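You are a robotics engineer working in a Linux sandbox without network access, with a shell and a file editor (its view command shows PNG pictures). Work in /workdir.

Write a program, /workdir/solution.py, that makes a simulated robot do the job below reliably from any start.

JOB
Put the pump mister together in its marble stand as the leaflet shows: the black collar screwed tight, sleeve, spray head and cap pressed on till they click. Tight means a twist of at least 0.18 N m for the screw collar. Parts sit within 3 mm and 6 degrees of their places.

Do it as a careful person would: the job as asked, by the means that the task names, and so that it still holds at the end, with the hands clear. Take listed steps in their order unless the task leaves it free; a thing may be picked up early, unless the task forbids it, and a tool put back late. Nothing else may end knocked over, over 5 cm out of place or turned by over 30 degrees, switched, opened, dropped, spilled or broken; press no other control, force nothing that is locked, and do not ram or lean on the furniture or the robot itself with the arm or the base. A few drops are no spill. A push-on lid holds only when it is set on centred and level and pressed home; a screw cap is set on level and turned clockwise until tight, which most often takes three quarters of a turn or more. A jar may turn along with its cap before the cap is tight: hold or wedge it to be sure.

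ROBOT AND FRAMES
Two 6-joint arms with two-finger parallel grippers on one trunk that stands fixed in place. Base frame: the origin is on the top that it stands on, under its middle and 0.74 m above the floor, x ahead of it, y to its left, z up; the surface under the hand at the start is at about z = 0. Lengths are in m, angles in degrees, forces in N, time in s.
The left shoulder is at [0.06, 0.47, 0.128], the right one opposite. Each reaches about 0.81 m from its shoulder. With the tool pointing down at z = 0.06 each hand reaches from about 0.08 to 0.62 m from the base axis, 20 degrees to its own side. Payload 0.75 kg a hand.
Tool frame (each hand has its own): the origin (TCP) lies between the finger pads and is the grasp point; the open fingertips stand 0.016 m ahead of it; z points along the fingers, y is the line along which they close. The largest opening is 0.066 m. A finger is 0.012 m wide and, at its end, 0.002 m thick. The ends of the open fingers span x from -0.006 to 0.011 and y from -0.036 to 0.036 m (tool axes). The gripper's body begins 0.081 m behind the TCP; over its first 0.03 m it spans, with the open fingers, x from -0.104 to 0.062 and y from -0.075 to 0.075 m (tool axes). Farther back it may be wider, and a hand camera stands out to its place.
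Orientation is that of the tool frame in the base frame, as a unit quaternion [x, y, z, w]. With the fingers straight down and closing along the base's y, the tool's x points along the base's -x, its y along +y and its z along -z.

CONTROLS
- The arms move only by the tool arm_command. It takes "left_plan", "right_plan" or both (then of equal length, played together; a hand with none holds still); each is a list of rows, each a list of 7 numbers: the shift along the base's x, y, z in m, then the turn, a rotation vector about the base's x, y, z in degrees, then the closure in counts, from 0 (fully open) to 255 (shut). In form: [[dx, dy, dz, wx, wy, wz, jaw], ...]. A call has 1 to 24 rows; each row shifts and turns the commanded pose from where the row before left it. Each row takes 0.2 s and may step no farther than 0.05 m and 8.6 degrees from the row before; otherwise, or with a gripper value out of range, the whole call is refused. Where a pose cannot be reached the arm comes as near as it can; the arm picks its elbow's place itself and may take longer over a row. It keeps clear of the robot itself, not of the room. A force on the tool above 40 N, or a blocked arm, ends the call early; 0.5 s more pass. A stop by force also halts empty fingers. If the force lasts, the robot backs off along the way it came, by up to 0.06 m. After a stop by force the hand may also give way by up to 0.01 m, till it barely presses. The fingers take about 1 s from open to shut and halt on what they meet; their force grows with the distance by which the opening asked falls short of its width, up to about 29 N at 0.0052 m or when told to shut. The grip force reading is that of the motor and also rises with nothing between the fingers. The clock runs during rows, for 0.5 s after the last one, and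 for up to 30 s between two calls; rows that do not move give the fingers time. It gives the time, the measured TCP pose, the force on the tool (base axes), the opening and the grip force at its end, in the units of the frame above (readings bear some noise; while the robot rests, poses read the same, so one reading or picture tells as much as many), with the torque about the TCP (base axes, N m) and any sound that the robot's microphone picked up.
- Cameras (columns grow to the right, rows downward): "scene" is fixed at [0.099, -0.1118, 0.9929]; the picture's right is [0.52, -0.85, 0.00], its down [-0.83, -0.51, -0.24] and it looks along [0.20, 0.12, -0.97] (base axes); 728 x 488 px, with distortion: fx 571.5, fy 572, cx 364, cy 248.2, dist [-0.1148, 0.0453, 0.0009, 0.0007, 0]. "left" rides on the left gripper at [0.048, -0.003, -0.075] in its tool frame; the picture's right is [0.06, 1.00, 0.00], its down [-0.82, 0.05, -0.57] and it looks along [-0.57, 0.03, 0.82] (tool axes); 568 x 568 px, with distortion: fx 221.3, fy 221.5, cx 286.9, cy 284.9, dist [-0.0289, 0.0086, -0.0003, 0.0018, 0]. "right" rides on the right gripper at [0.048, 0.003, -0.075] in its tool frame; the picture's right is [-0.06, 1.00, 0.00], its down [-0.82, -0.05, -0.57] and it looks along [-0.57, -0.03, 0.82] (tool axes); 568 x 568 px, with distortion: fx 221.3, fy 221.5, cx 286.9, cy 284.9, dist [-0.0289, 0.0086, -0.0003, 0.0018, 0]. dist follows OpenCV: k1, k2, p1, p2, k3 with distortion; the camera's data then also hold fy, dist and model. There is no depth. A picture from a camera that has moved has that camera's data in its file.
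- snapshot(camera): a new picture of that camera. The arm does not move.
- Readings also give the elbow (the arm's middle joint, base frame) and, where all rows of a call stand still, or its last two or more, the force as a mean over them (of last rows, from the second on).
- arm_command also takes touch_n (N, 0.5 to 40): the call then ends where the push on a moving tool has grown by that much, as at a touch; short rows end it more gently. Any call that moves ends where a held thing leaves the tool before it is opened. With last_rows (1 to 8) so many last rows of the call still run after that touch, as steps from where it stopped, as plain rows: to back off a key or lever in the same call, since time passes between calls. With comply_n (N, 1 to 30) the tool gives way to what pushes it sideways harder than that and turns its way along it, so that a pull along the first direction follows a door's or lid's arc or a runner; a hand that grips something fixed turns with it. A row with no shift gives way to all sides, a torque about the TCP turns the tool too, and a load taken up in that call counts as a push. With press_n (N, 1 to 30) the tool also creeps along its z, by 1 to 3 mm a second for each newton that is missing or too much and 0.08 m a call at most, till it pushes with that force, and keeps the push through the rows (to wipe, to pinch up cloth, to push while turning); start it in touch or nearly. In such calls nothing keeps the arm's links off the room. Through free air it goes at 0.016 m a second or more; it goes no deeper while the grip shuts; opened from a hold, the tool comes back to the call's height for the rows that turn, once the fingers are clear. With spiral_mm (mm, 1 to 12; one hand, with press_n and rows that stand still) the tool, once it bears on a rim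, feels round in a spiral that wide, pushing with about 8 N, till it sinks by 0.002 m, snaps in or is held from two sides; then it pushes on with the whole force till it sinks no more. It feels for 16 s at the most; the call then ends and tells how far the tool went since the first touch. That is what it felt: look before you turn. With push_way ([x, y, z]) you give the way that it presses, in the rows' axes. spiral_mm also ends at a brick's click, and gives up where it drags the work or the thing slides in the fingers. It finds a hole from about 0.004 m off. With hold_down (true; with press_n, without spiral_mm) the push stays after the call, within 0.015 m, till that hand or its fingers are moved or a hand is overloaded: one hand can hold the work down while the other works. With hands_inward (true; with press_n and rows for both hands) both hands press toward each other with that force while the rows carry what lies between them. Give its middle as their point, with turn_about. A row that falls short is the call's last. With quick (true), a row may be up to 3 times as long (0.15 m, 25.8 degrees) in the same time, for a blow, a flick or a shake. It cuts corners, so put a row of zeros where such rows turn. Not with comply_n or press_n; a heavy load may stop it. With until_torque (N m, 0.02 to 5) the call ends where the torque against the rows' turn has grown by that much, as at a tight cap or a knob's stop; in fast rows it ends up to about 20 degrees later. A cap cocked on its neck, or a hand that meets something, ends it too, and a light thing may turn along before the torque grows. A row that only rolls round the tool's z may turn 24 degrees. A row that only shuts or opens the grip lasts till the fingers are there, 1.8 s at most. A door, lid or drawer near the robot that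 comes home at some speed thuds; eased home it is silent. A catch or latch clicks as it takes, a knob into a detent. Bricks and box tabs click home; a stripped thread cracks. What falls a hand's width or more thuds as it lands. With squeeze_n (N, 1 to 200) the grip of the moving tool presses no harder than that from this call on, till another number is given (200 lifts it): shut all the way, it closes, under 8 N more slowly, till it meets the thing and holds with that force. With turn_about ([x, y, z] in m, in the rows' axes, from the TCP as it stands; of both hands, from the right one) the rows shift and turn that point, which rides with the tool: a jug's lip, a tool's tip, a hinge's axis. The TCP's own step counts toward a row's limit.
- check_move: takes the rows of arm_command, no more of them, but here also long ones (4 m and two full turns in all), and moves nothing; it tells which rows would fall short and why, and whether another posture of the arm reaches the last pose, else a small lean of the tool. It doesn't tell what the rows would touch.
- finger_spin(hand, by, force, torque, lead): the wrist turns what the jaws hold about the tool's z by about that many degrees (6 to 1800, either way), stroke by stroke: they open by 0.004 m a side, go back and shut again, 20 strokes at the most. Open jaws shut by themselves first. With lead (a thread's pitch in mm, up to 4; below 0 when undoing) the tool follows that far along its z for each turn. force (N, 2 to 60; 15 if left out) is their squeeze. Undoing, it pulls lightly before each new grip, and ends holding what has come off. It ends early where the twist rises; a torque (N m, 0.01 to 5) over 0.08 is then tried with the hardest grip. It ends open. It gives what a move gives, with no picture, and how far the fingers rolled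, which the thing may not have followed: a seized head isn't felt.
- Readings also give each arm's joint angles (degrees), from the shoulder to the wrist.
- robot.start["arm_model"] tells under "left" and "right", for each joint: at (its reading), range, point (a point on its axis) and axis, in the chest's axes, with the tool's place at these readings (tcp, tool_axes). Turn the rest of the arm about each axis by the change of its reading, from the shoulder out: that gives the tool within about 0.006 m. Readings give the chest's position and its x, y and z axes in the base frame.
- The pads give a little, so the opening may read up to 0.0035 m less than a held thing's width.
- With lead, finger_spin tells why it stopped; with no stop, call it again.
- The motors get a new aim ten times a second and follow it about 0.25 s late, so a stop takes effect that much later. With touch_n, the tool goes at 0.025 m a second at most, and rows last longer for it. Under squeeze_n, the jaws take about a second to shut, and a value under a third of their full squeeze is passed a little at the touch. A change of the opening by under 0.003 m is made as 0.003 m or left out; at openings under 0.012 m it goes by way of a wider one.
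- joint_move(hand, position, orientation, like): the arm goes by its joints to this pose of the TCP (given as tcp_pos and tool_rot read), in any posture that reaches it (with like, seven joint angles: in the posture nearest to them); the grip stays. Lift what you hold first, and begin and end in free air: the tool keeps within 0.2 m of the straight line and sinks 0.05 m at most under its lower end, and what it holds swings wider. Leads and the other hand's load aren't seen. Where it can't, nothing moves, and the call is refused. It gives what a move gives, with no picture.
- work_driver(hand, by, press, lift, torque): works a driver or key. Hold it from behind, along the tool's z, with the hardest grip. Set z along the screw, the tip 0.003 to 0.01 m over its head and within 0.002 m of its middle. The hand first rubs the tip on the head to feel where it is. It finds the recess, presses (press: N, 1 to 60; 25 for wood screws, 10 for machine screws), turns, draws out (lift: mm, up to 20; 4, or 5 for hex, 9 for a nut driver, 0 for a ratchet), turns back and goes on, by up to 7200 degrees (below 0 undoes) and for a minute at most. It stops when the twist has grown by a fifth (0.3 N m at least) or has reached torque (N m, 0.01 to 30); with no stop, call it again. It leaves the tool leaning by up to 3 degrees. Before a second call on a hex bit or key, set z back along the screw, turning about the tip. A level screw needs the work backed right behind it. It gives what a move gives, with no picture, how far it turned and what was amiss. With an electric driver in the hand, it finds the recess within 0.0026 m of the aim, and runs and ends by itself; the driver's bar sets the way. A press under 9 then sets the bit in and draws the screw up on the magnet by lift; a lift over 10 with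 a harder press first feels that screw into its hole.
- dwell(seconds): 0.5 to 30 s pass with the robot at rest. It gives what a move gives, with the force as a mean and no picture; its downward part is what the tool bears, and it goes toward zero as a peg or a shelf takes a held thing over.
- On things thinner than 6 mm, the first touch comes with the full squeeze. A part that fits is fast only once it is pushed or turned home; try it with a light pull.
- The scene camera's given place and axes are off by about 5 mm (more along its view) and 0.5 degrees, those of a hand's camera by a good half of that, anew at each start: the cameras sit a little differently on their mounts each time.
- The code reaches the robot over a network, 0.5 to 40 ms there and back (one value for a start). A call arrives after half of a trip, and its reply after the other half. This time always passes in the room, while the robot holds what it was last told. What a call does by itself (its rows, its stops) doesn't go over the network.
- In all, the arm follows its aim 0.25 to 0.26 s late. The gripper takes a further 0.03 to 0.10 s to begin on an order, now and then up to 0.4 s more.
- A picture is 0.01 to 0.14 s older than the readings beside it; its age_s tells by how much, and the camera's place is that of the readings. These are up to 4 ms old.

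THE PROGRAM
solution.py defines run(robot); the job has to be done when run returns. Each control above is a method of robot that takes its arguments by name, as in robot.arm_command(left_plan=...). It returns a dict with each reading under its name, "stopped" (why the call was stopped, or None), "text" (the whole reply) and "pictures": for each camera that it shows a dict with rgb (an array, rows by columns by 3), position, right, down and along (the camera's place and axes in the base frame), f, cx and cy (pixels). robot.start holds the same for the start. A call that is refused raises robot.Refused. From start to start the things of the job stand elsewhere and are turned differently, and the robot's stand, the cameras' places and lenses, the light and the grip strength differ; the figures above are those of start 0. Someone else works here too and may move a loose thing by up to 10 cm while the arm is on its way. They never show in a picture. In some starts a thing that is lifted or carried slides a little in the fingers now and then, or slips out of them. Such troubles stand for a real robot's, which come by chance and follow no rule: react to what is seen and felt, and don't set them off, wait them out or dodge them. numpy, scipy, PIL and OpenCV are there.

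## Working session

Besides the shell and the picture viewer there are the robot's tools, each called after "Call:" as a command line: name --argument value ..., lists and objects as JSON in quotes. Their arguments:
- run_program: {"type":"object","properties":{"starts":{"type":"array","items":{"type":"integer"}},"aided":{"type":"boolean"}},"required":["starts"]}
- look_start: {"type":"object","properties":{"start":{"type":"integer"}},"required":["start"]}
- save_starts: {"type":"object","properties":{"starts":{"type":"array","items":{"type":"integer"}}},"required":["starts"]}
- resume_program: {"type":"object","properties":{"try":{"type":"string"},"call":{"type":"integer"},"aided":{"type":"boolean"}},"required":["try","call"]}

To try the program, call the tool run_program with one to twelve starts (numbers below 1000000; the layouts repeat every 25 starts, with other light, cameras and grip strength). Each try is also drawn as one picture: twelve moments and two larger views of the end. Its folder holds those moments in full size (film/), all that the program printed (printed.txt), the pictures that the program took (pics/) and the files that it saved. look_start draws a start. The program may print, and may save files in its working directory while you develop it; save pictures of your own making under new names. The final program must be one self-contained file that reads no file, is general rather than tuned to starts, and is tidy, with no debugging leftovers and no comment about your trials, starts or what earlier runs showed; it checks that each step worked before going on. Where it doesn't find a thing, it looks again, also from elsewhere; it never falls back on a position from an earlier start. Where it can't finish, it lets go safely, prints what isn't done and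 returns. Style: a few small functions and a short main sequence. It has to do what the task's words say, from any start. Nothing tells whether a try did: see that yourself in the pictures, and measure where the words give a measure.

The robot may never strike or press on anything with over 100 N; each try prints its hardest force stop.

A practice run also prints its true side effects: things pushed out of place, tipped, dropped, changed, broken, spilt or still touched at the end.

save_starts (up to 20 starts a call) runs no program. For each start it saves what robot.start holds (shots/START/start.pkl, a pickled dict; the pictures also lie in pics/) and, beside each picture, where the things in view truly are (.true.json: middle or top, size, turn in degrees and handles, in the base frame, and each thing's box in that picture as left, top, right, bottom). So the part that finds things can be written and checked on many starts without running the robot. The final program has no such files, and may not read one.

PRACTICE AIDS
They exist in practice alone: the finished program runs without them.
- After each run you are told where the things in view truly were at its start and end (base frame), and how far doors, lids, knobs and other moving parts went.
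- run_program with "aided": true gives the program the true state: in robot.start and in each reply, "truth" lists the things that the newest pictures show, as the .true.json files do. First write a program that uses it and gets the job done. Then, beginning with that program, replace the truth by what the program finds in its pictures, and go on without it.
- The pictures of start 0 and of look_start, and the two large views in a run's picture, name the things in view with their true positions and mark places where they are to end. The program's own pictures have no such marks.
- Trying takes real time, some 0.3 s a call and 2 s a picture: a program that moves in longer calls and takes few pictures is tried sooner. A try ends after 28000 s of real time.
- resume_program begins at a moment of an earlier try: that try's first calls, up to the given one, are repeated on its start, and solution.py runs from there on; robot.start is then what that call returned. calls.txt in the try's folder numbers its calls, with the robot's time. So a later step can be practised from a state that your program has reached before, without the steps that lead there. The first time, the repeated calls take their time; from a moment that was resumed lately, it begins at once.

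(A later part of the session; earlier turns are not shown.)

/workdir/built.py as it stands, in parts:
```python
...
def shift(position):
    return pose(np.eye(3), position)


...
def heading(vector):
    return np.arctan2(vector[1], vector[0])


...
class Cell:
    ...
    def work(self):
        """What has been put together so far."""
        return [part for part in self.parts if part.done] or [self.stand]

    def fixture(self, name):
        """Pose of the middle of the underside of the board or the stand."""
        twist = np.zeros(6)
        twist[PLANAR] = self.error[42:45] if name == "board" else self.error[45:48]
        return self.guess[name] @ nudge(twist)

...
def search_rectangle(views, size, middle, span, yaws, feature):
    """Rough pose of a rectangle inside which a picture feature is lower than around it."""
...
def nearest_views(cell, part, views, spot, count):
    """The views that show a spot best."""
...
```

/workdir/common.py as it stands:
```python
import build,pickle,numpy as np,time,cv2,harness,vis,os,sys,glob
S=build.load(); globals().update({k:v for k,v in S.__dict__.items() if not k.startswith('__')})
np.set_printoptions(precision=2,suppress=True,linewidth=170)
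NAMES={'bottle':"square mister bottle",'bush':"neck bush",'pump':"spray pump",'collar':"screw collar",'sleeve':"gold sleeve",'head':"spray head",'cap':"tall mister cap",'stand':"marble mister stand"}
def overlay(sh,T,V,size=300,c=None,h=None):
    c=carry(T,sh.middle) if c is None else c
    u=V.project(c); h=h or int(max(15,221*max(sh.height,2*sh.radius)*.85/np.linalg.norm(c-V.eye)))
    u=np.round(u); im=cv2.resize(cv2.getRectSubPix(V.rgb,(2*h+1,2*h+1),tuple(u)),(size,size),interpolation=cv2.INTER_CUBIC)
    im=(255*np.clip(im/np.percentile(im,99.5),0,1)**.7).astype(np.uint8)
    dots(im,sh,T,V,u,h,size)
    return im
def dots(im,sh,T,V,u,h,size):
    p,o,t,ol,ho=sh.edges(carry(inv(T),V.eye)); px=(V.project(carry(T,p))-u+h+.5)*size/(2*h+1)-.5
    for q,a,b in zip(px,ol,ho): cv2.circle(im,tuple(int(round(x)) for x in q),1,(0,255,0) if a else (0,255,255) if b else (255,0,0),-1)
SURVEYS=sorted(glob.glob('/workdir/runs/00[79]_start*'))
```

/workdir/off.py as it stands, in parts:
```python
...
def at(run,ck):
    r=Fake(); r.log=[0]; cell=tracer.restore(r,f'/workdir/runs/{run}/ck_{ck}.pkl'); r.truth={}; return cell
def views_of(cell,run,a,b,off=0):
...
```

```bash
cd /workdir; cat src/g_plan.py src/h_work.py
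```

```text
# ---------------------------------------------------------------- keeping clear

def clearance(cell, points, skip=None):
    """Roughly how far points are from the table, the leaflet, the trunk and all things."""
    x, y, z = np.moveaxis(carry(inv(cell.fixture("board")), points), -1, 0)
    board = np.maximum.reduce([np.abs(x) - BOARD_SIZE[0] / 2, np.abs(y) - BOARD_SIZE[1] / 2,
                               z - BOARD_SIZE[2]])
    leaflet = 0.8 * (BOARD_SIZE[0] / 2 + 0.015 - x) + 0.57 * z
    trunk = norm(points[..., :2], axis=-1) - 0.058
    return np.minimum.reduce([z, board, leaflet, trunk] + [
        thing.shape.distance(carry(inv(thing.pose), points)) for thing in cell.obstacles(skip)])


def gripper_points(gap):
    """Points on a gripper in its tool frame, and how much room each would like."""
    points = []
    for z in (16.5, 10, 2, -8, -18, -28, -38, -50, -65):
        low, high, inner, outer = (np.interp(-z, (-16.5, 18.5, 36, 65), column) for column in
                                   ((-2.5, -14.5, -21, -21), (9, 15, 20, 25), (0, 3, 5, 7), (2, 17, 38, 36)))
        points += [(x, side * (y + gap / MM / 2), z) for x in np.linspace(low, high, 3)
                   for y in (inner, outer) for side in (-1, 1)]
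    points += [(x, y, -81) for x in np.linspace(-104, 62, 12) for y in np.linspace(-75, 75, 11)]
    points += [(x, y, -111) for x in (-104, 62) for y in np.linspace(-75, 75, 11)]
    points += [(x, y, -68) for x in (45, 60) for y in (-15, 0, 15)]
    points = np.r_[np.array(points) * MM, *(section(z, 0.045, count=10)[0] for z in (-0.14, -0.17, -0.2))]
    return points, np.interp(points[:, 2], (-0.06, 0.01), (15 * MM, 3 * MM))


def room(cell, arm, tools, gap, skip=None, cargo=None):
    """How much of the room that it would like a gripper has at these poses; 0 is a touch."""
    points, wanted = gripper_points(gap)
    if cargo is not None:
        points, wanted = np.r_[points, cargo], np.r_[wanted, np.full(len(cargo), 5 * MM)]
    points, other = carry(tools, points), cell.other(arm)
    apart = KDTree(carry(other.tool(), gripper_points(other.gap)[0])).query(
        points, distance_upper_bound=0.1)[0] - 20 * MM
    return (np.minimum(clearance(cell, points, skip), apart) / wanted).min(-1)


def raised(tools, height):
    return shift(Z * height) @ tools


def aloft(arm, tool, height):
    """The tool brought up to a height, leaning outward as far as the arm's reach demands."""
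    position = np.r_[tool[:2, 3], max(tool[2, 3], height)]
    axis = unit(np.cross(position - arm.shoulder, Z))
    tools = shift(position) @ turn(axis, np.arange(0, 50, 5) * DEG) @ pose(tool[:3, :3])
    return tools[np.argmax(np.minimum(arm.slack(tools), 0))]


def travel(cell, arm, goal):
    """Move from free air to free air, as high over the things as is needed."""
    cargo = carry(arm.hold, arm.load.shape.points[::4]) if arm.load else None
    best = -np.inf, None
    for height in (0, *np.arange(0.1, 0.32, 0.03)):
        corners = [arm.q, *(arm.joints(aloft(arm, tool, height)) for tool in (arm.tool(), goal)),
                   arm.joints(goal)]
        path = np.array([arm.tool(q) for a, b in zip(corners, corners[1:]) for q in
                         np.linspace(a, b, int(np.abs(b - a)[:5].max() / (5 * DEG) + 1.9))[1:]] or [goal])
        free = room(cell, arm, path, arm.gap, arm.load, cargo)
        best = max(best, (free.min(), path), key=lambda trial: trial[0])
        if best[0] > min(1.5, 0.8 * free[0], 0.8 * free[-1]):
            break
    arm.move(*best[1])


def park(cell, arm):
    travel(cell, arm, viewpoint(arm, *PARKED))


# ---------------------------------------------------------------- choosing grasps

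PITCHES = np.array([0, 10, 20, 30, 37, 45, 53, 60, 75, 90, 105, 120, 127, 135, 143, 150, 180])
PITCHES = np.r_[PITCHES, -PITCHES[1:-1]] * DEG


def hold_at(part, pitch):
    """The part's pose in the tool frame, with the tool at this angle to its axis."""
    height = part.grip * MM if abs(pitch) < 100 * DEG else part.shape.height - part.grip * MM
    pad = np.array([0 if part.fastening == "screw" and pitch == 0 else 3, 0, 16.5 - part.bite]) * MM
    return shift(pad) @ turn(Y, pitch - np.pi) @ shift(-Z * height)


def headroom(cell, part, at):
    """How far a part at this pose has to be lifted to be free."""
    sockets = place_of(cell, part), cell.holder.pose
    if any(each is not None and norm((at - each)[:2, 3]) < 0.01 for each in sockets):
        return part.entry * MM + 0.015
    return 0.05


def best_tool(cell, arm, part, at, hold):
    """Cost and pose of the best tool pose that holds the part so when it is at this pose."""
    count = 4 if part.shape.square else 36
    tools = at @ turn(Z, np.arange(count) * 2 * np.pi / count) @ inv(hold)
    tools = tools[(tools[:, 2, 2] < -0.45) & (np.abs(tools[:, 2, 1]) < 0.32)]
    above = raised(tools, headroom(cell, part, at))
    slack = np.minimum(arm.slack(tools), arm.slack(above)) if len(tools) else np.zeros(0)
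    tools, slack = tools[slack > 2 * DEG], slack[slack > 2 * DEG]
    if not len(tools):
        return np.inf, None
    free = room(cell, arm, tools, part.width + 12 * MM, part)
    twist = np.abs(arm.joints(tools)[:, [3, 5]]) @ (0.3, 0.1)
    cost = (2 * ramp(free, 1.2, 0) ** 2 + ramp(slack, 15 * DEG, 0) ** 2 + twist
            + 1.5 * (1 + tools[:, 2, 2]) + 3 * np.abs(tools[:, 2, 1]))
    cost[free < 0.15] = np.inf
    return cost.min(), tools[cost.argmin()]


def grasp_costs(cell, part, at, final=False):
    """The cost of each arm and pitch for the part at this pose."""
    costs = np.full((2, len(PITCHES)), np.inf)
    for k, arm in enumerate(cell.arms):
        for n, pitch in enumerate(PITCHES):
            if not final or part.fastening != "screw" or pitch == 0:
                costs[k, n] = best_tool(cell, arm, part, at, hold_at(part, pitch))[0]
    return costs


def stopovers(cell, part):
    """Free places on the board where the part can be put down to be taken up anew."""
    spots = np.mgrid[-0.115:0.1:0.02, -0.2:0.2:0.02, 0:1].T.reshape(-1, 3) + Z * BOARD_SIZE
    spots = carry(cell.fixture("board"), spots)
    free = np.min([thing.shape.distance(carry(inv(thing.pose), spots + Z * 5 * MM))
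                   for thing in cell.obstacles(part)], 0)
    spots = spots[free > part.shape.radius + 0.03]
    poses = []
    for arms in (cell.arms, cell.arms[1:]):
        reach = np.max([np.abs(norm(spots - arm.shoulder, axis=1) - 0.4) for arm in arms], 0)
        spot = spots[reach.argmin()]
        poses += [shift(spot) @ turn(Z, yaw) for yaw in np.arange(3 if part.shape.square else 1) * np.pi / 6]
        poses += [shift(spot + Z * part.shape.radius) @ turn(Z, yaw) @ turn(Y, np.pi / 2)
                  @ shift(-part.shape.middle) for yaw in np.arange(8) * np.pi / 4]
    return poses


def plan_transfer(cell, part, goal):
    """The first leg of the best way to the goal: arm, hold and where the leg ends."""
    poses = [part.pose, goal]
    costs = [grasp_costs(cell, part, part.pose), grasp_costs(cell, part, goal, True)]
    if (costs[0] + costs[1]).min() > 4 and part.name != "pump":
        poses += stopovers(cell, part)
        costs += [grasp_costs(cell, part, at) for at in poses[2:]]
    costs = np.array(costs).reshape(len(poses), -1)
    legs = (costs[:, None] + costs).min(-1) + 2
    remaining = np.where(np.arange(len(poses)) == 1, 0, np.inf)
    for _ in range(3):
        remaining = np.minimum(remaining, (legs + remaining).min(1))
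    target = 1 + (legs[0] + remaining)[1:].argmin()
    if np.isinf(legs[0, target] + remaining[target]):
        raise Trouble(f"neither hand can take up the {part.name} where it is")
    arm, pitch = divmod((costs[0] + costs[target]).argmin(), len(PITCHES))
    return cell.arms[arm], hold_at(part, PITCHES[pitch]), poses[target]


# ---------------------------------------------------------------- handling

def grasp(cell, arm, part, hold):
    """Close the fingers on a part; a last look from just above shows whether it is still there."""
    part.pose = best_tool(cell, arm, part, part.pose, hold)[1] @ hold
    arm.jaw = jaw_for(part.width + 16 * MM)
    travel(cell, arm, raised(part.pose @ inv(hold), 0.05))
    if fit(cell, [part], [cell.look(arm)], (6, 4, 2, 2), RESTING)[0] < 0.45:
        raise Trouble(f"the {part.name} is no longer where it was")
    tool = part.pose @ inv(hold)
    arm.move(raised(tool, 0.025), pace=0.01)
    if not arm.sink(tool, 0 * Z, 0) and arm.tool()[2, 3] > tool[2, 3] + 3 * MM:
        raise Trouble(f"the fingers met something on their way to the {part.name}")
    arm.grip(0)
    if abs(arm.gap - part.width + 1.5 * MM) > 4 * MM:
        raise Trouble(f"the fingers did not close on the {part.name}")
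    hold = inv(arm.tool()) @ part.pose
    arm.load, arm.hold = part, shift(-Y * carry(hold, Z * part.grip * MM)) @ hold
    arm.clicked = False


def bring(cell, arm, at, height):
    """Carry the held part to a height over a pose, arriving from above."""
    tool = at @ inv(arm.hold)
    travel(cell, arm, raised(tool, height + 16 * MM))
    arm.move(raised(tool, height + 5 * MM), pace=0.01)
    arm.sink(tool, arm.hold[:3, 3], height)


def lower(arm, at):
    """Lower the held part toward a pose till it bears on something."""
    if arm.sink(at @ inv(arm.hold), arm.hold[:3, 3], -12 * MM, 3.5 * MM):
        raise Trouble(f"the {arm.load.name} met nothing where it should have come to rest")


def release(arm):
    """Let go of a part that stands by itself, and rise clear of it."""
    arm.relax()
    part, arm.load = arm.load, None
    arm.grip(part.width + 18 * MM)
    arm.rise(max(carry(part.pose, part.shape.points)[:, 2].max() - arm.tool()[2, 3], 0) + 0.032)


def set_down(cell, arm, at):
    part = arm.load
    bring(cell, arm, at, 12 * MM)
    lower(arm, at)
    release(arm)
    part.pose = settled(cell, part, shift(np.r_[part.pose[:2, 3], at[2, 3]]) @ pose(at[:3, :3]))


def clear_hands(cell):
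    """Put down whatever is held, open both hands and take them out of the way."""
    for arm in sorted(cell.arms, key=lambda arm: not arm.load):
        part = arm.load
        if part and over_seat(cell, part) < part.inside:
            release(arm)
        elif part:
            arm.relax()
            arm.rise(part.entry * MM + 0.01 if over_seat(cell, part) < part.entry else 0.02)
            ways = [best_tool(cell, arm, part, at, arm.hold) for at in stopovers(cell, part)]
            tool = min(ways, key=lambda way: way[0])[1]
            if tool is None:
                raise Trouble(f"there is no place to put the {part.name} down")
            set_down(cell, arm, tool @ arm.hold)
        elif arm.tool()[2, 3] < 0.18:
            arm.grip(arm.gap + 12 * MM)
            arm.rise(0.04)
        arm.jaw = jaw_for(MAX_GAP)
        park(cell, arm)


# ---------------------------------------------------------------- assembling

def look_at_work(cell, arm):
    """A view from a hand, with its camera shifted so that the work matches its edges."""
    view, work = cell.look(arm), cell.work()
    poses = [thing.pose for thing in work]
    share, _ = fit(cell, work, [view], (8, 6, 4, 3, 2), SHIFTED, view.camera)
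    view.place(poses[0] @ inv(work[0].pose) @ view.camera)
    for thing, known in zip(work, poses):
        thing.pose = known
    if share < 0.3:
        raise Trouble(f"the {work[-1].name} is not in its place")
    return view


def measure_hold(cell, arm):
    """Measure, against the work below it, how a part sits in the hand."""
    part, view = arm.load, look_at_work(cell, arm)
    pad, held = arm.tool() @ shift(Z * (16.5 - part.bite) * MM), part.pose
    for slides, sway in (((0,), part.sway), ((0, 3, 6, 10), 5)):
        poses = [raised(pad, -slide * MM) @ turn(Y, side * sway * DEG) @ inv(pad) @ held
                 for slide in slides for side in (0, -1, 1)]
        doubt = np.array([0.7, 0.5, 0.7, 0.2, sway, 0.5])
        if choose_pose(cell, part, [view], poses, doubt, pad)[0] > 0.55:
            arm.hold = inv(arm.tool()) @ part.pose
            return
    part.pose = held
    raise Trouble(f"the {part.name} does not sit in the hand as it should")


def insert(cell, arm, goal):
    """Lower the held part into its place, feeling round for the fit wherever it catches."""
    part = arm.load
    for width in (3, 5, 7):
        bring(cell, arm, goal, (part.entry + 9) * MM)
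        measure_hold(cell, arm)
        aim = goal
        for _ in range(3):
            lower(arm, aim)
            if over_seat(cell, part) < part.inside or arm.clicked:
                return
            if arm.play(arm.rest(3), spiral_mm=width, press_n=8, push_way=[0, 0, -1]):
                break
            aim = shift((part.pose - goal)[:3, 3] * (1, 1, 0)) @ goal
        if over_seat(cell, part) < part.inside or arm.clicked:
            return
        arm.relax()
        arm.rise((part.entry + 15 - min(over_seat(cell, part), part.entry)) * MM)
    raise Trouble(f"the {part.name} does not go into its place")


def press_home(arm):
    """Push the held part straight down till it clicks."""
    start = arm.tool()
    for _ in range(16):
        if arm.clicked:
            return
        if arm.push > 33 or arm.tool()[2, 3] < start[2, 3] - 10 * MM:
            break
        arm.step_down(start, arm.hold[:3, 3], 3 * MM)
    raise Trouble(f"the {arm.load.name} did not click")


def screw_tight(arm):
    """Turn the held part clockwise, stroke by stroke, till the wrist reads a firm twist."""
    for _ in range(14):
        if arm.q[5] > 120 * DEG:
            arm.grip(arm.load.width + 12 * MM)
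            arm.roll(-160 * DEG - arm.q[5])
            arm.grip(0)
        if not arm.roll(min(160 * DEG - arm.q[5], 170 * DEG), until_torque=0.15):
            arm.roll(7 * DEG)
        if arm.twist > 0.29:
            return
    raise Trouble(f"the {arm.load.name} does not get tight")


def advance(cell, part):
    """Take a part one move further: to a place for a better grasp, or into the mister."""
    if part.pose is None:
        raise Trouble(f"the {part.name} is not to be seen")
    goal = place_of(cell, part)
    arm, hold, target = plan_transfer(cell, part, goal)
    park(cell, cell.other(arm))
    grasp(cell, arm, part, hold)
    if over_seat(cell, part) > part.inside:
        arm.rise(headroom(cell, part, part.pose))
        at = best_tool(cell, arm, part, target, hold)[1] @ hold
        if target is not goal:
            return set_down(cell, arm, at)
        insert(cell, arm, at)
    if part.fastening == "screw":
        screw_tight(arm)
    elif part.fastening == "snap":
        press_home(arm)
    release(arm)
    if not seen_on_work(cell, part, [look_at_work(cell, arm)]) or over_seat(cell, part) > 3:
        raise Trouble(f"the {part.name} is not seen on its seat")
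    part.pose, part.done = goal, True


def assemble(cell):
    """Work through the parts in order; after any mishap, clear the hands and look again."""
    for _ in range(30):
        if not cell.todo() or (cell.tours > 7 and not cell.known):
            break
        try:
            if not cell.known:
                if cell.tours:
                    clear_hands(cell)
                find_parts(cell)
            advance(cell, cell.todo()[0])
        except (Trouble, cell.robot.Refused) as trouble:
            print(f"Looking again, because {trouble}.")
            cell.known = False


def run(robot):
    cell = Cell(robot)
    try:
        assemble(cell)
    finally:
        clear_hands(cell)
        print("Not done:", ", ".join(part.name for part in cell.todo()) or "nothing")
```

```bash
cd /workdir; cat tracer.py off.py t14.py last.py build.py; ls; ls runs | tail -30
```

```text
"""dev tracing of the built solution"""
from common import *
import functools
CELL=[None]
def n(): c=CELL[0]; return len(c.robot.log)-1+getattr(c,'off',0)
def truth(part):
    t=CELL[0].robot.truth.get(NAMES[part.name.split()[-1]]); 
    return '' if not t else f"| T {[round(x*1000) for x in t['centre']]} foot {round(t['foot_top_z'][0]*1000)} tilt {t['tilt']}"
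def state(arm):
    c=CELL[0]; p=arm.load
    if not p: return f'F {arm.push} gap {arm.gap*1000:.1f}'
    return f'{p.name} off {(p.pose-place_of(c,p))[:3,3]/MM} lean {p.pose[:2,2]/DEG} F {arm.push} gap {arm.gap*1000:.1f}'+(' CLICK' if arm.clicked else '')
def save(cell,tag):
    for a in cell.arms: a.reply={k:v for k,v in a.reply.items() if k!='pictures'}
    cell.at=n(); pickle.dump(cell,open(f'ck_{cell.at}.pkl','wb'))
def restore(robot,path):
    cell=pickle.load(open(path,'rb')); cell.robot=robot; cell.off=cell.at
    cell.left.error, cell.right.error = cell.error[:18], cell.error[18:36]
    for a in cell.arms: a.robot=robot
    for t,new in zip(cell.parts,make_parts()):
        for k,v in vars(new).items():
            if k not in('pose','done'): setattr(t,k,v)
    CELL[0]=cell; return cell
def hook(name,after=None,before=None,owner=None):
    owner=owner or S; f=getattr(owner,name)
    @functools.wraps(f)
    def g(*a,**k):
        b=before(*a,**k) if before else None
        r=f(*a,**k)
        if after: after(r,b,*a,**k)
        return r
    setattr(owner,name,g)
LAST={}
def shot(tag,part,views,work=()):
    ims=[]
    for v in views:
        c=carry(part.pose,Z*(part.shape.height/2 if part.name!='pump' else .05)); u=np.round(v.project(c)); h=int(221*max(.035,part.shape.radius*2.4,part.shape.height*.55)/norm(c-v.eye))
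        im=overlay(part.shape,part.pose,v,400,c,h)
        for t in work: dots(im,t.shape,t.pose,v,u,h,400)
        ims+=[im]
    if hasattr(CELL[0].robot,'_r'): vis.sheet(ims,f'v{n():03d}_{tag}.png',len(ims))
def install():
    hook('__init__',after=lambda r,b,c,robot: CELL.__setitem__(0,c),owner=Cell)
    hook('fit',after=lambda r,b,cell,parts,views,*a: LAST.update(fit=r,views=views,parts=parts))
    hook('choose_pose',after=lambda r,b,*a: LAST.update(choose=r))
    def found(r,b,cell):
        print(n(),'found, tour',cell.tours,'stand',cell.stand.pose[:2,3]/MM,round(heading(cell.stand.pose[:3,0])/DEG,1))
        for p in cell.todo(): print('    ',p.name,None if p.pose is None else (p.centre/MM).round(0),None if p.pose is None else round(np.arccos(p.pose[2,2].clip(-1,1))/DEG),truth(p))
    hook('find_parts',after=found,before=lambda cell: cell.tours and save(cell,''))
    hook('advance',before=lambda cell,part: (save(cell,''),print(n(),'== advance',part.name,'clock',cell.right.reply['clock'])))
    hook('plan_transfer',after=lambda r,b,cell,part,goal: print('    plan',r[0].side,'pitch',round(np.arctan2(-r[1][0,2],-r[1][2,2])/DEG),'goal' if r[2] is goal else f'stopover {r[2][:3,3]/MM} up {r[2][2,2]:.0f}'))
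    hook('grasp',before=lambda c,a,p,h: p.centre,after=lambda r,b,c,a,p,h: print(n(),'grasp share %.2f'%LAST['fit'][0],'moved',(p.centre-b)/MM,'hold err',(carry(a.hold,Z*p.grip*MM)-carry(h,Z*p.grip*MM))/MM,'gap',round(a.gap*1000,1),'grip',a.reply[a.side+'_finger_force']))
    def work(r,b,c,a): LAST.update(anchor=LAST['fit'][0],view=r,shift=(r.eye-(r.tool@a.mount@nudge(a.error[12:]))[:3,3])/MM)
    hook('look_at_work',after=work)
    def meas(r,b,c,a):
        d=difference(a.load.pose,b); print(n(),'measured %.2f anchor %.2f'%(LAST['choose'][0],LAST['anchor']),LAST['shift'],'d',d[:3]/MM,d[3:]/DEG,state(a),truth(a.load)); shot('m',a.load,[LAST['view']],c.work())
    hook('measure_hold',before=lambda c,a: a.load.pose,after=meas)
    def low(r,b,a,at):
        f=[x[2][a.side+'_ft_force'][2] for x in a.robot.log[b:]]; print(n(),'lowered',state(a),'steps',len(f),'free max',max(f[:-3] or [0]))
    hook('lower',before=lambda a,at: len(a.robot.log),after=low)
    def play(r,b,a,rows,**o):
        if 'spiral_mm' in o: print(n(),'SPIRAL',o['spiral_mm'],state(a),a.reply['stopped'] and a.reply['stopped'][30:90],[v for k,v in a.reply.items() if 'went' in k])
        if 'until_torque' in o: LAST['turned']=LAST.get('turned',0)+(a.q[5]-b)/DEG
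        if a.reply.get('heard') not in(None,'snap'): print(n(),'HEARD',a.reply['heard'])
    hook('play',before=lambda a,*r,**o: a.q[5],after=play,owner=Arm)
    hook('press_home',after=lambda r,b,a: print(n(),'pressed',state(a)))
    hook('screw_tight',after=lambda r,b,a: print(n(),'tight',a.twist,'turned',round(LAST.pop('turned',0)),state(a)))
    def seen(r,b,c,p,views):
        print(n(),'seen',r,'%.2f'%LAST['choose'][0],'anchor %.2f'%LAST.get('anchor',0),(p.pose-place_of(c,p))[:3,3]/MM if p.pose is not None else None,truth(p))
        if p.pose is not None: shot('s',p,views,c.work())
    hook('seen_on_work',after=seen)
    hook('set_down',before=lambda c,a,at: a.load,after=lambda r,b,c,a,at: print(n(),'set down',b.centre/MM))
    def tr(self,*a):
        Exception.__init__(self,*a); print(n(),'TROUBLE',a[0],'| last fit %.2f choose %.2f'%(LAST.get('fit',[0])[0],LAST.get('choose',[0])[0]))
        try: shot('t',LAST['parts'][-1],LAST['views'])
        except Exception: pass
    Trouble.__init__=tr
def go(robot,ck=None):
    install()
    def main(robot):
        if ck is None: return S.run(robot)
        cell=restore(robot,ck); S.assemble(cell); S.clear_hands(cell)
    harness.wrap(robot,main)
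from common import *
import tracer
class Fake:
    Refused=Exception
    def snapshot(s,camera): return s.reply
LOGS={}
def log_of(run):
    if run not in LOGS: LOGS.clear(); LOGS[run]=pickle.load(open(f'/workdir/runs/{run}/log.pkl','rb'))
    return LOGS[run]
def at(run,ck):
    r=Fake(); r.log=[0]; cell=tracer.restore(r,f'/workdir/runs/{run}/ck_{ck}.pkl'); r.truth={}; return cell
def views_of(cell,run,a,b,off=0):
    out=[]; log=log_of(run)
    for n,kw,r in log[:b-off+1]:
        for t in r.get('truth') or []: cell.robot.truth[t['name']]=t
    for n,kw,r in log[a-off:b-off+1]:
        if 'left_tcp_pos' in r:
            for arm in cell.arms: arm.read(r)
        if n=='snapshot' and kw['camera']!='scene':
            cell.robot.reply=r; out.append(cell.look(getattr(cell,kw['camera'])))
    return out
def true(cell,part): return cell.robot.truth[NAMES[part.name.split()[-1]]]
from off import *
ims=[]
for run,ck,a in (('028_start0',90,124),('028_start3',136,168),('028_start11',110,144)):
    cell=at(run,ck); vs=views_of(cell,run,a,a+48); p=cell.pump; p.pose=None; t=true(cell,p); print(t['centre'],t['yaw'],len(vs))
    spot=np.array(t['centre'])
    print('blobs',[(s/MM).round() for s in blobs(cell,p,vs,8)])
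    near=nearest_views(cell,p,vs,spot,4)
    for v in near:
        u=v.project(spot); im=cv2.getRectSubPix(v.rgb,(200,200),tuple(u)); w=cv2.getRectSubPix(white(*v.tint(v.rgb)).astype(np.float32),(200,200),tuple(u))
        ims+=[im.astype(np.uint8),np.dstack([w*255]*3).astype(np.uint8)]
vis.sheet(ims,'v/a.png',8)
from common import *
run=glob.glob(f'runs/{sys.argv[1]}')[0]; log=pickle.load(open(run+'/log.pkl','rb')); side=sys.argv[2]; prev=None
for i,(n,kw,r) in list(enumerate(log))[int(sys.argv[3]):int(sys.argv[4]) if len(sys.argv)>4 else None]:
    if side+'_tcp_pos' in r and (side+'_plan' in kw or n!='arm_command'):
        rows=np.array(kw.get(side+'_plan',[[0]*7])); p=np.array(r[side+'_tcp_pos'])*1000; q=np.array(r[side+'_joint angles'])[[0,1,3,5]]
        if prev is None: prev=p,q
        with np.printoptions(precision=1): print(i,n[:4],len(rows),rows[:,:3].sum(0)*1000,'->',p-prev[0],'z',round(p[2]),'dq',q-prev[1],r[side+'_ft_force'],(r['stopped'] or '')[:60])
        prev=p,q
    else: print(i,n,kw.get('camera',''))
import glob
def source():
    return ''.join(open(f).read() for f in sorted(glob.glob('/workdir/src/*.py')))
def load(name='sol'):
    import types,sys
    open('/workdir/built.py','w').write(source()) if open('/workdir/built.py').read()!=source() else None
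    m=types.ModuleType(name); sys.modules[name]=m
    exec(compile(source(),'/workdir/built.py','exec'),m.__dict__)
    return m
__pycache__
build.py
built.py
colours.pkl
common.py
dev.py
efit.py
exp.py
harness.py
kin.py
last.py
mont.py
off.py
old
pics
poses.pkl
runs
shots
solution.py
src
start0
t1.py
t10.py
t11.py
t12.py
t13.py
t14.py
t2.py
t3.py
t4.py
t5.py
t6.py
t7.py
t8.py
t9.py
tab.py
tracer.py
v
vis.py
009_start14
009_start16
009_start23
009_start29
009_start33
009_start7
009_start9
010_start0
010_start5
011_start5
012_start5
013_start5
014_start5
015_start5
016_start5
017_start5
018_start5
019_start5
020_start5
021_start5
022_start5
023_start5
024_start5
025_start5
026_start5
027_start5
028_start0
028_start1
028_start11
028_start3
```

View /workdir/start0/pics/000_scene.png

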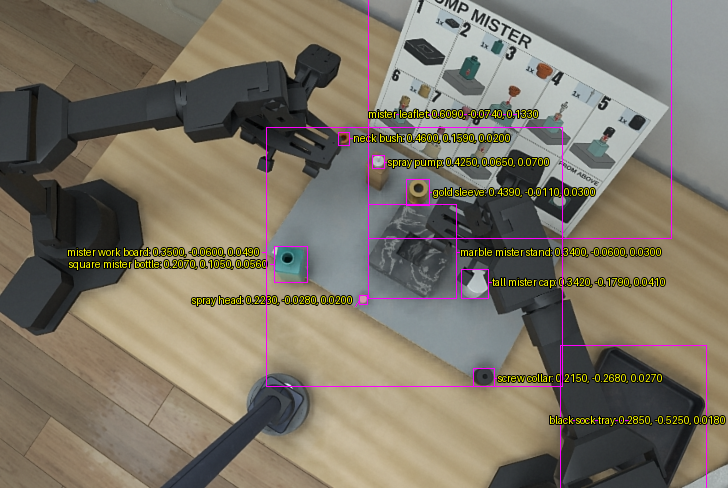

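```bash
cd /workdir; for s in 0 1 3 11; do echo "--- $s"; grep -v '^     ' runs/028_start$s/dev.txt | head -32 | cut -c1-210; done; cat common.py harness.py
```

```text
--- 0
36 seen False 0.16 anchor 0.00 [-0.5   0.76  9.44] | T [207, 105, 56] foot 12 tilt 0
36 found, tour 1 stand [339.98 -60.29] 0.1
36 == advance bottle clock 28.6
    plan left pitch 20 goal
45 grasp share 0.66 moved [ 0.12 -1.48  0.01] hold err [-0.28 -0.    0.03] gap 42.9 grip 28.9
50 measured 0.56 anchor 0.57 [ 1.05 -0.21  0.25] d [0.28 0.87 0.29] [ 0.81 -0.63 -0.65] bottle off [-0.08  1.23 32.31] lean [-0.57 -1.19] F 2.4 gap 42.9 | T [340, -58, 101] foot 57 tilt 1
60 lowered bottle off [-0.39 -1.37  0.22] lean [-0.15  0.69] F 8.5 gap 42.9 steps 10 free max 3.9
64 seen True 0.69 anchor 0.72 [-0.4  -0.05  0.7 ] | T [340, -60, 69] foot 25 tilt 0
64 == advance neck bush clock 69.4
    plan left pitch 20 goal
75 grasp share 0.88 moved [ 0.95 -0.71  0.01] hold err [-0.42 -0.   -0.03] gap 21.4 grip 29.0
81 measured 0.59 anchor 0.58 [ 0.53  0.55 -0.26] d [-0.2   0.5   0.28] [ 0.55  0.28 -0.04] neck bush off [ 0.28  0.94 13.94] lean [ 0.55 -1.01] F 2.0 gap 21.4 | T [340, -58, 125] foot 117 tilt 1
86 lowered neck bush off [ 0.36 -0.82  1.53] lean [-0.34  0.66] F 9.8 gap 21.4 steps 5 free max 4.3
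90 seen True 0.86 anchor 0.58 [-0.24  0.01 -0.74] | T [340, -60, 111] foot 103 tilt 0
90 == advance pump clock 109.6
    plan left pitch 30 goal
101 grasp share 0.83 moved [ 0.31 -0.53  0.02] hold err [-0.46  0.   -0.92] gap 4.5 grip 29.1
106 TROUBLE the pump does not sit in the hand as it should | last fit 0.40 choose 0.52
Looking again, because the pump does not sit in the hand as it should.
119 lowered pump off [-104.06   77.52  -26.43] lean [-0.06  0.71] F 8.6 gap 4.8 steps 5 free max 3.5
122 set down [235.92  17.23  64.  ]
172 seen False 0.01 anchor 0.74 [-0.01  0.    3.78] | T [255, -33, 19] foot 0 tilt 84
172 found, tour 2 stand [ 340.83 -126.49] -0.4
172 == advance pump clock 230.5
172 TROUBLE the pump is not to be seen | last fit 0.15 choose 0.00
Looking again, because the pump is not to be seen.
222 seen False 0.08 anchor 0.74 [-0.05 -0.04 -4.07] | T [255, -33, 19] foot 0 tilt 84
222 found, tour 3 stand [296.18 -60.31] 0.5
222 == advance pump clock 314.7
222 TROUBLE the pump is not to be seen | last fit 0.10 choose 0.24
Looking again, because the pump is not to be seen.
272 seen False 0.22 anchor 0.74 [-0.07 -0.05  4.91] | T [255, -33, 19] foot 0 tilt 84
--- 1
36 seen False 0.18 anchor 0.00 [-0.69 -0.17  0.16] | T [214, 62, 56] foot 12 tilt 0
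36 found, tour 1 stand [342.49 -56.57] 0.3
36 == advance bottle clock 29.0
    plan right pitch 10 goal
45 grasp share 0.67 moved [ 0.58  0.45 -0.04] hold err [-1.59  0.   -2.58] gap 42.9 grip 32.6
53 measured 0.56 anchor 0.53 [0.02 0.71 0.71] d [-1.63  0.86  0.99] [ 0.31 -0.25 -0.12] bottle off [-2.31 -0.06 29.57] lean [-0.1  -0.07] F -1.1 gap 42.9 | T [339, -61, 97] foot 53 tilt 1
57 lowered bottle off [ 0.23  2.26 22.33] lean [-0.34 -0.39] F 8.3 gap 42.9 steps 4 free max -0.7
58 SPIRAL 3 bottle off [-1.61  1.18  1.51] lean [-0.34 -0.58] F -0.9 gap 42.9  it sank and bears again, or is held from two sides; the com [[-0.0016, -0.0011, -0.0207]]
60 lowered bottle off [-1.31  1.63  1.5 ] lean [-0.56 -0.65] F 9.7 gap 42.9 steps 2 free max 0
64 seen True 0.71 anchor 0.68 [-0.24  0.18  1.  ] | T [340, -60, 69] foot 25 tilt 0
64 == advance neck bush clock 112.3
    plan left pitch 30 stopover [237.37  23.42  12.  ] up 1
76 TROUBLE the fingers did not close on the neck bush | last fit 0.82 choose 0.71
Looking again, because the fingers did not close on the neck bush.
129 seen False 0.06 anchor 0.68 [ 0.13 -0.1   4.93] | T [402, 128, 20] foot 12 tilt 0
129 found, tour 2 stand [374.63 -50.63] 0.8
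129 == advance neck bush clock 182.5
    plan left pitch 20 goal
140 grasp share 0.92 moved [-0.14  0.11  0.01] hold err [-1.08 -0.   -1.7 ] gap 21.1 grip 33.4
145 TROUBLE the bottle is not in its place | last fit 0.11 choose 0.87
Looking again, because the bottle is not in its place.
152 lowered neck bush off [-116.22   53.4   -91.28] lean [0.06 0.04] F 9.9 gap 21.1 steps 3 free max 0
155 set down [258.37   2.81  20.  ]
205 found, tour 3 stand [362.7  -55.72] 0.2
205 == advance neck bush clock 299.8
    plan right pitch 0 goal
217 grasp share 0.86 moved [ 0.36 -0.05  0.01] hold err [-1.69  0.   -2.29] gap 21.1 grip 32.6
228 TROUBLE the bottle is not in its place | last fit 0.28 choose 0.87
Looking again, because the bottle is not in its place.
240 lowered neck bush off [-105.38   59.7   -91.27] lean [-0.24 -0.29] F 9.2 gap 21.1 steps 8 free max 1.3
243 set down [257.17   4.07  20.  ]
293 found, tour 4 stand [379.62 -43.67] 2.7
--- 3
36 seen False 0.14 anchor 0.00 [-0.07  0.11  5.29] | T [150, 66, 22] foot 0 tilt 90
36 found, tour 1 stand [339.57 -61.83] 0.1
36 == advance bottle clock 28.8
    plan right pitch -90 stopover [265.07  49.03  33.9 ] up 0
47 grasp share 0.66 moved [ 0.23 -0.43  0.04] hold err [-1.16 -0.   -3.57] gap 42.8 grip 32.5
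59 lowered bottle off [-74.44 112.55   8.94] lean [-40.16 -40.86] F 14.2 gap 42.8 steps 5 free max 2.6
62 set down [234.27  18.86  33.9 ]
62 == advance bottle clock 107.5
    plan right pitch -60 goal
72 grasp share 0.70 moved [ 1.56 -0.15 -0.06] hold err [-1.45  0.   -0.24] gap 42.8 grip 33.5
79 measured 0.68 anchor 0.65 [ 0.98 -1.33  0.41] d [0.97 1.03 2.06] [ 0.09  0.15 -0.06] bottle off [ 0.68  0.32 33.77] lean [0.38 0.21] F 1.9 gap 42.8 | T [340, -60, 101] foot 57 tilt 0
92 lowered bottle off [0.92 0.69 1.14] lean [-0.3 -0. ] F 10.8 gap 42.8 steps 13 free max 4.4
96 seen True 0.83 anchor 0.72 [ 0.06 -0.09  2.94] | T [340, -60, 69] foot 25 tilt 0
96 == advance neck bush clock 155.2
    plan right pitch 37 goal
106 grasp share 0.83 moved [ 0.04  0.87 -0.02] hold err [ 0.35  0.   -0.17] gap 21.0 grip 32.9
113 measured 0.71 anchor 0.60 [0.15 0.21 0.61] d [ 0.63 -0.6   0.89] [-0.63  0.41 -0.01] neck bush off [ 0.09 -0.96 17.81] lean [0.55 1.02] F 1.6 gap 21.0 | T [341, -61, 128] foot 120 tilt 1
119 lowered neck bush off [0.93 1.89 4.9 ] lean [-0.49 -0.9 ] F 11.8 gap 21.0 steps 6 free max 4.0
120 SPIRAL 3 neck bush off [-2.5   1.15  4.55] lean [-1.07 -1.21] F 10.4 gap 21.0 None [[-0.0038, -0.0005, -0.0005]]
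127 measured 0.72 anchor 0.57 [ 0.13 -0.18 -0.25] d [-0.24 -0.89 -3.15] [-1.05  0.7  -0.06] neck bush off [-0.07 -1.59 13.74] lean [0.77 1.22] F 2.5 gap 21.0 | T [340, -61, 124] foot 116 tilt 0
132 lowered neck bush off [0.62 1.26 1.49] lean [-0.23 -0.26] F 9.1 gap 21.0 steps 5 free max 3.7
136 seen True 0.94 anchor 0.65 [0.13 0.05 0.37] | T [341, -59, 111] foot 103 tilt 0
136 == advance pump clock 228.7
    plan right pitch 37 goal
146 grasp share 0.82 moved [-0.73 -0.33  0.01] hold err [-0.58  0.   -1.08] gap 4.8 grip 32.8
152 TROUBLE the pump does not sit in the hand as it should | last fit 0.44 choose 0.46
Looking again, because the pump does not sit in the hand as it should.
163 lowered pump off [-104.26   62.15  -25.77] lean [-0.14 -0.61] F 9.2 gap 4.8 steps 5 free max 3.4
166 set down [235.31   0.22  64.  ]
216 seen False 0.20 anchor 0.74 [0.03 0.24 7.98] | T [218, -51, 19] foot 0 tilt 84
216 found, tour 2 stand [374.17 -61.58] 0.1
216 == advance pump clock 312.5
--- 11
36 seen False 0.17 anchor 0.00 [-0.4   0.58  8.55] | T [234, 156, 56] foot 12 tilt 0
36 found, tour 1 stand [337.64 -58.49] 0.0
36 == advance bottle clock 28.9
    plan left pitch 20 goal
45 grasp share 0.64 moved [ 0.83 -1.36  0.06] hold err [-1.19  0.   -1.16] gap 42.9 grip 32.9
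51 measured 0.68 anchor 0.57 [ 0.03  0.25 -0.41] d [-0.34  1.71  1.56] [0.41 0.08 0.2 ] bottle off [-0.25  2.38 33.52] lean [ 0.31 -0.56] F 2.5 gap 42.9 | T [340, -58, 101] foot 58 tilt 0
55 lowered bottle off [-0.5  -0.41 20.05] lean [0.27 0.26] F 8.6 gap 42.9 steps 4 free max 1.9
56 SPIRAL 3 bottle off [ 0.58 -1.8  -0.03] lean [-0.43  1.6 ] F 9.8 gap 42.9 None [[0.0004, -0.0001, -0.0003]]
60 seen True 0.69 anchor 0.74 [ 0.13 -0.32  0.84] | T [341, -60, 69] foot 25 tilt 0
60 == advance neck bush clock 70.2
    plan right pitch -20 stopover [232.82   1.69  12.  ] up 1
72 grasp share 0.96 moved [ 0.15 -0.49 -0.  ] hold err [ 1.05 -0.   -2.26] gap 21.0 grip 33.1
82 lowered neck bush off [-104.42   61.32  -90.84] lean [-0.13 -0.3 ] F 10.6 gap 21.0 steps 5 free max 1.6
85 set down [232.72   1.84  20.  ]
85 == advance neck bush clock 168.3
    plan right pitch 0 goal
95 grasp share 0.84 moved [1.08 0.92 0.01] hold err [-2.16  0.   -3.35] gap 21.0 grip 33.2
101 measured 0.82 anchor 0.69 [0.07 0.11 0.08] d [ 1.14 -0.36  0.38] [ 0.06 -0.02  0.01] neck bush off [-0.53 -0.74 16.87] lean [0.37 0.39] F -3.1 gap 21.0 | T [340, -61, 128] foot 119 tilt 1
106 lowered neck bush off [0.49 0.77 4.22] lean [-0.06 -0.24] F 10.0 gap 21.0 steps 5 free max 3.2
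110 seen True 0.88 anchor 0.73 [-0.15 -0.19  1.18] | T [340, -60, 111] foot 103 tilt 0
110 == advance pump clock 201.0
    plan right pitch 37 goal
120 grasp share 0.76 moved [-0.7  -1.25  0.  ] hold err [-1.01  0.   -1.34] gap 4.7 grip 32.9
126 TROUBLE the pump does not sit in the hand as it should | last fit 0.53 choose 0.55
Looking again, because the pump does not sit in the hand as it should.
139 lowered pump off [-103.41   64.32  -26.1 ] lean [-0.51 -0.95] F 12.2 gap 4.7 steps 6 free max 3.8
142 set down [234.33   5.83  64.  ]
192 seen False 0.21 anchor 0.71 [-0.26 -0.17 -3.05] | T [286, 35, 19] foot 1 tilt 84
192 found, tour 2 stand [377.71 -57.2 ] 0.6
192 == advance pump clock 286.7
192 TROUBLE the pump is not to be seen | last fit 0.21 choose 0.78
Looking again, because the pump is not to be seen.
import build,pickle,numpy as np,time,cv2,harness,vis,os,sys,glob
S=build.load(); globals().update({k:v for k,v in S.__dict__.items() if not k.startswith('__')})
np.set_printoptions(precision=2,suppress=True,linewidth=170)
NAMES={'bottle':"square mister bottle",'bush':"neck bush",'pump':"spray pump",'collar':"screw collar",'sleeve':"gold sleeve",'head':"spray head",'cap':"tall mister cap",'stand':"marble mister stand"}
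def overlay(sh,T,V,size=300,c=None,h=None):
    c=carry(T,sh.middle) if c is None else c
    u=V.project(c); h=h or int(max(15,221*max(sh.height,2*sh.radius)*.85/np.linalg.norm(c-V.eye)))
    u=np.round(u); im=cv2.resize(cv2.getRectSubPix(V.rgb,(2*h+1,2*h+1),tuple(u)),(size,size),interpolation=cv2.INTER_CUBIC)
    im=(255*np.clip(im/np.percentile(im,99.5),0,1)**.7).astype(np.uint8)
    dots(im,sh,T,V,u,h,size)
    return im
def dots(im,sh,T,V,u,h,size):
    p,o,t,ol,ho=sh.edges(carry(inv(T),V.eye)); px=(V.project(carry(T,p))-u+h+.5)*size/(2*h+1)-.5
    for q,a,b in zip(px,ol,ho): cv2.circle(im,tuple(int(round(x)) for x in q),1,(0,255,0) if a else (0,255,255) if b else (255,0,0),-1)
SURVEYS=sorted(glob.glob('/workdir/runs/00[79]_start*'))
import sys,pickle,time,traceback,io,contextlib
sys.path.insert(0,'/workdir')
import numpy as np
class Proxy:
    def __init__(s,robot):
        s._r=robot; s.start=robot.start; s.Refused=robot.Refused; s.log=[('start',{},robot.start)]; s.truth={}; s._t(robot.start)
    def _t(s,r):
        for t in r.get('truth') or []: s.truth[t['name']]=t
    def __getattr__(s,name):
        if name.startswith('__'): raise AttributeError(name)
        f=getattr(s._r,name)
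        def call(**kw):
            try: r=f(**kw)
            except s.Refused as e:
                s.log.append((name,kw,{'refused':str(e)})); raise
            s.log.append((name,kw,r)); s._t(r)
            return r
        return call
    def __reduce__(s): return (type(None),())
class Done(BaseException): pass
class Replay:
    class Refused(Exception): pass
    def __init__(s,run,stop=None):
        s.all=pickle.load(open(run+'/log.pkl','rb')); s.start=s.all[0][2]; s.i=0; s.stop=stop; s.truth={}; s.log=s.all[:1]
    def __getattr__(s,name):
        if name.startswith('__'): raise AttributeError(name)
        def call(**kw):
            s.i+=1
            if s.i>=len(s.all) or (s.stop and s.i>s.stop): raise Done('end of log')
            n,k,r=s.all[s.i]; s.log.append(s.all[s.i])
            if n!=name: raise Done(f'diverged at {s.i}: {n} vs {name}')
            if 'refused' in r: raise s.Refused(r['refused'])
            for t in r.get('truth') or []: s.truth[t['name']]=t
            return r
        return call
    def __reduce__(s): return (type(None),())
def wrap(robot,fn):
    p=Proxy(robot); out=open('dev.txt','w',buffering=1); t=time.time()
    try:
        with contextlib.redirect_stdout(out):
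            try: fn(p)
            except Exception: traceback.print_exc(file=out)
            print('calls',len(p.log),'real',round(time.time()-t))
    finally:
        pickle.dump(p.log,open('log.pkl','wb'))
```

```bash
cd /workdir; cat > t15.py <<'EOF'
from off import *
for run,ck,a in (('028_start0',90,124),('028_start1',64,80),('028_start3',136,168),('028_start11',110,144)):
    cell=at(run,ck); vs=views_of(cell,run,a,a+48); print(run,len(vs))
    st=cell.stand; P=st.pose; cell.pump.pose=None
    near=nearest_views(cell,st,vs,P[:3,3]+Z*.036,6)
    for d in (0,3,6,12,30):
        st.pose=shift([d*MM,0.5*d*MM,0])@P; s=fit(cell,[st],near,(4,2,2),SHIFTED)[0]; print('  stand',d,round(s,2),(st.pose-P)[:3,3]/MM,end='')
        st.pose=P; w=cell.work(); Ps=[p.pose for p in w]
        for p in w: p.pose=shift([d*MM,0.5*d*MM,0])@p.pose
        s=fit(cell,w,near,(4,2,2),SHIFTED)[0]; print('  work',round(s,2))
        for p,q in zip(w,Ps): p.pose=q
    base=cell.fixture("board") @ shift(Z * BOARD_SIZE)
    r=search_rectangle(vs, STAND_SIZE, base[:3, 3], (BOARD_SIZE - STAND_SIZE) / 2, [heading(base[:3, 0])], lambda view: view.light); print('  outer search',r[:3,3]/MM)
EOF
python3 t15.py
```

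```text
028_start0 22
  stand 0 0.62 [-0.23 -0.41  0.18]  work 0.66
  stand 3 0.61 [ 0.14 -0.26  0.14]  work 0.65
  stand 6 0.28 [5.47 1.27 0.02]  work 0.24
  stand 12 0.17 [10.55  5.36 -0.03]  work 0.17
  stand 30 0.23 [29.84 15.37 -0.03]  work 0.14
  outer search [342.2  -88.33  12.  ]
028_start1 22
  stand 0 0.68 [-0.16  0.05  0.22]  work 0.71
  stand 3 0.66 [0.18 0.08 0.17]  work 0.64
  stand 6 0.3 [4.8  0.47 0.05]  work 0.27
  stand 12 0.2 [13.21  5.54  0.01]  work 0.22
  stand 30 0.2 [30.28 15.61  0.02]  work 0.15
  outer search [336.59 -52.28  12.  ]
028_start3 22
  stand 0 0.62 [-0.28  0.09  0.16]  work 0.65
  stand 3 0.62 [0.1  0.07 0.12]  work 0.65
  stand 6 0.34 [ 3.84  0.58 -0.04]  work 0.23
  stand 12 0.14 [12.78  6.41  0.01]  work 0.16
  stand 30 0.17 [29.6  15.61 -0.02]  work 0.14
  outer search [341.3  -49.73  12.  ]
028_start11 22
  stand 0 0.64 [0.05 0.4  0.07]  work 0.68
  stand 3 0.64 [0.17 0.36 0.07]  work 0.68
  stand 6 0.25 [5.55 1.24 0.01]  work 0.25
  stand 12 0.15 [13.35  5.36 -0.03]  work 0.18
  stand 30 0.2 [29.85 15.8  -0.03]  work 0.14
  outer search [335.71 -86.53  12.  ]
```

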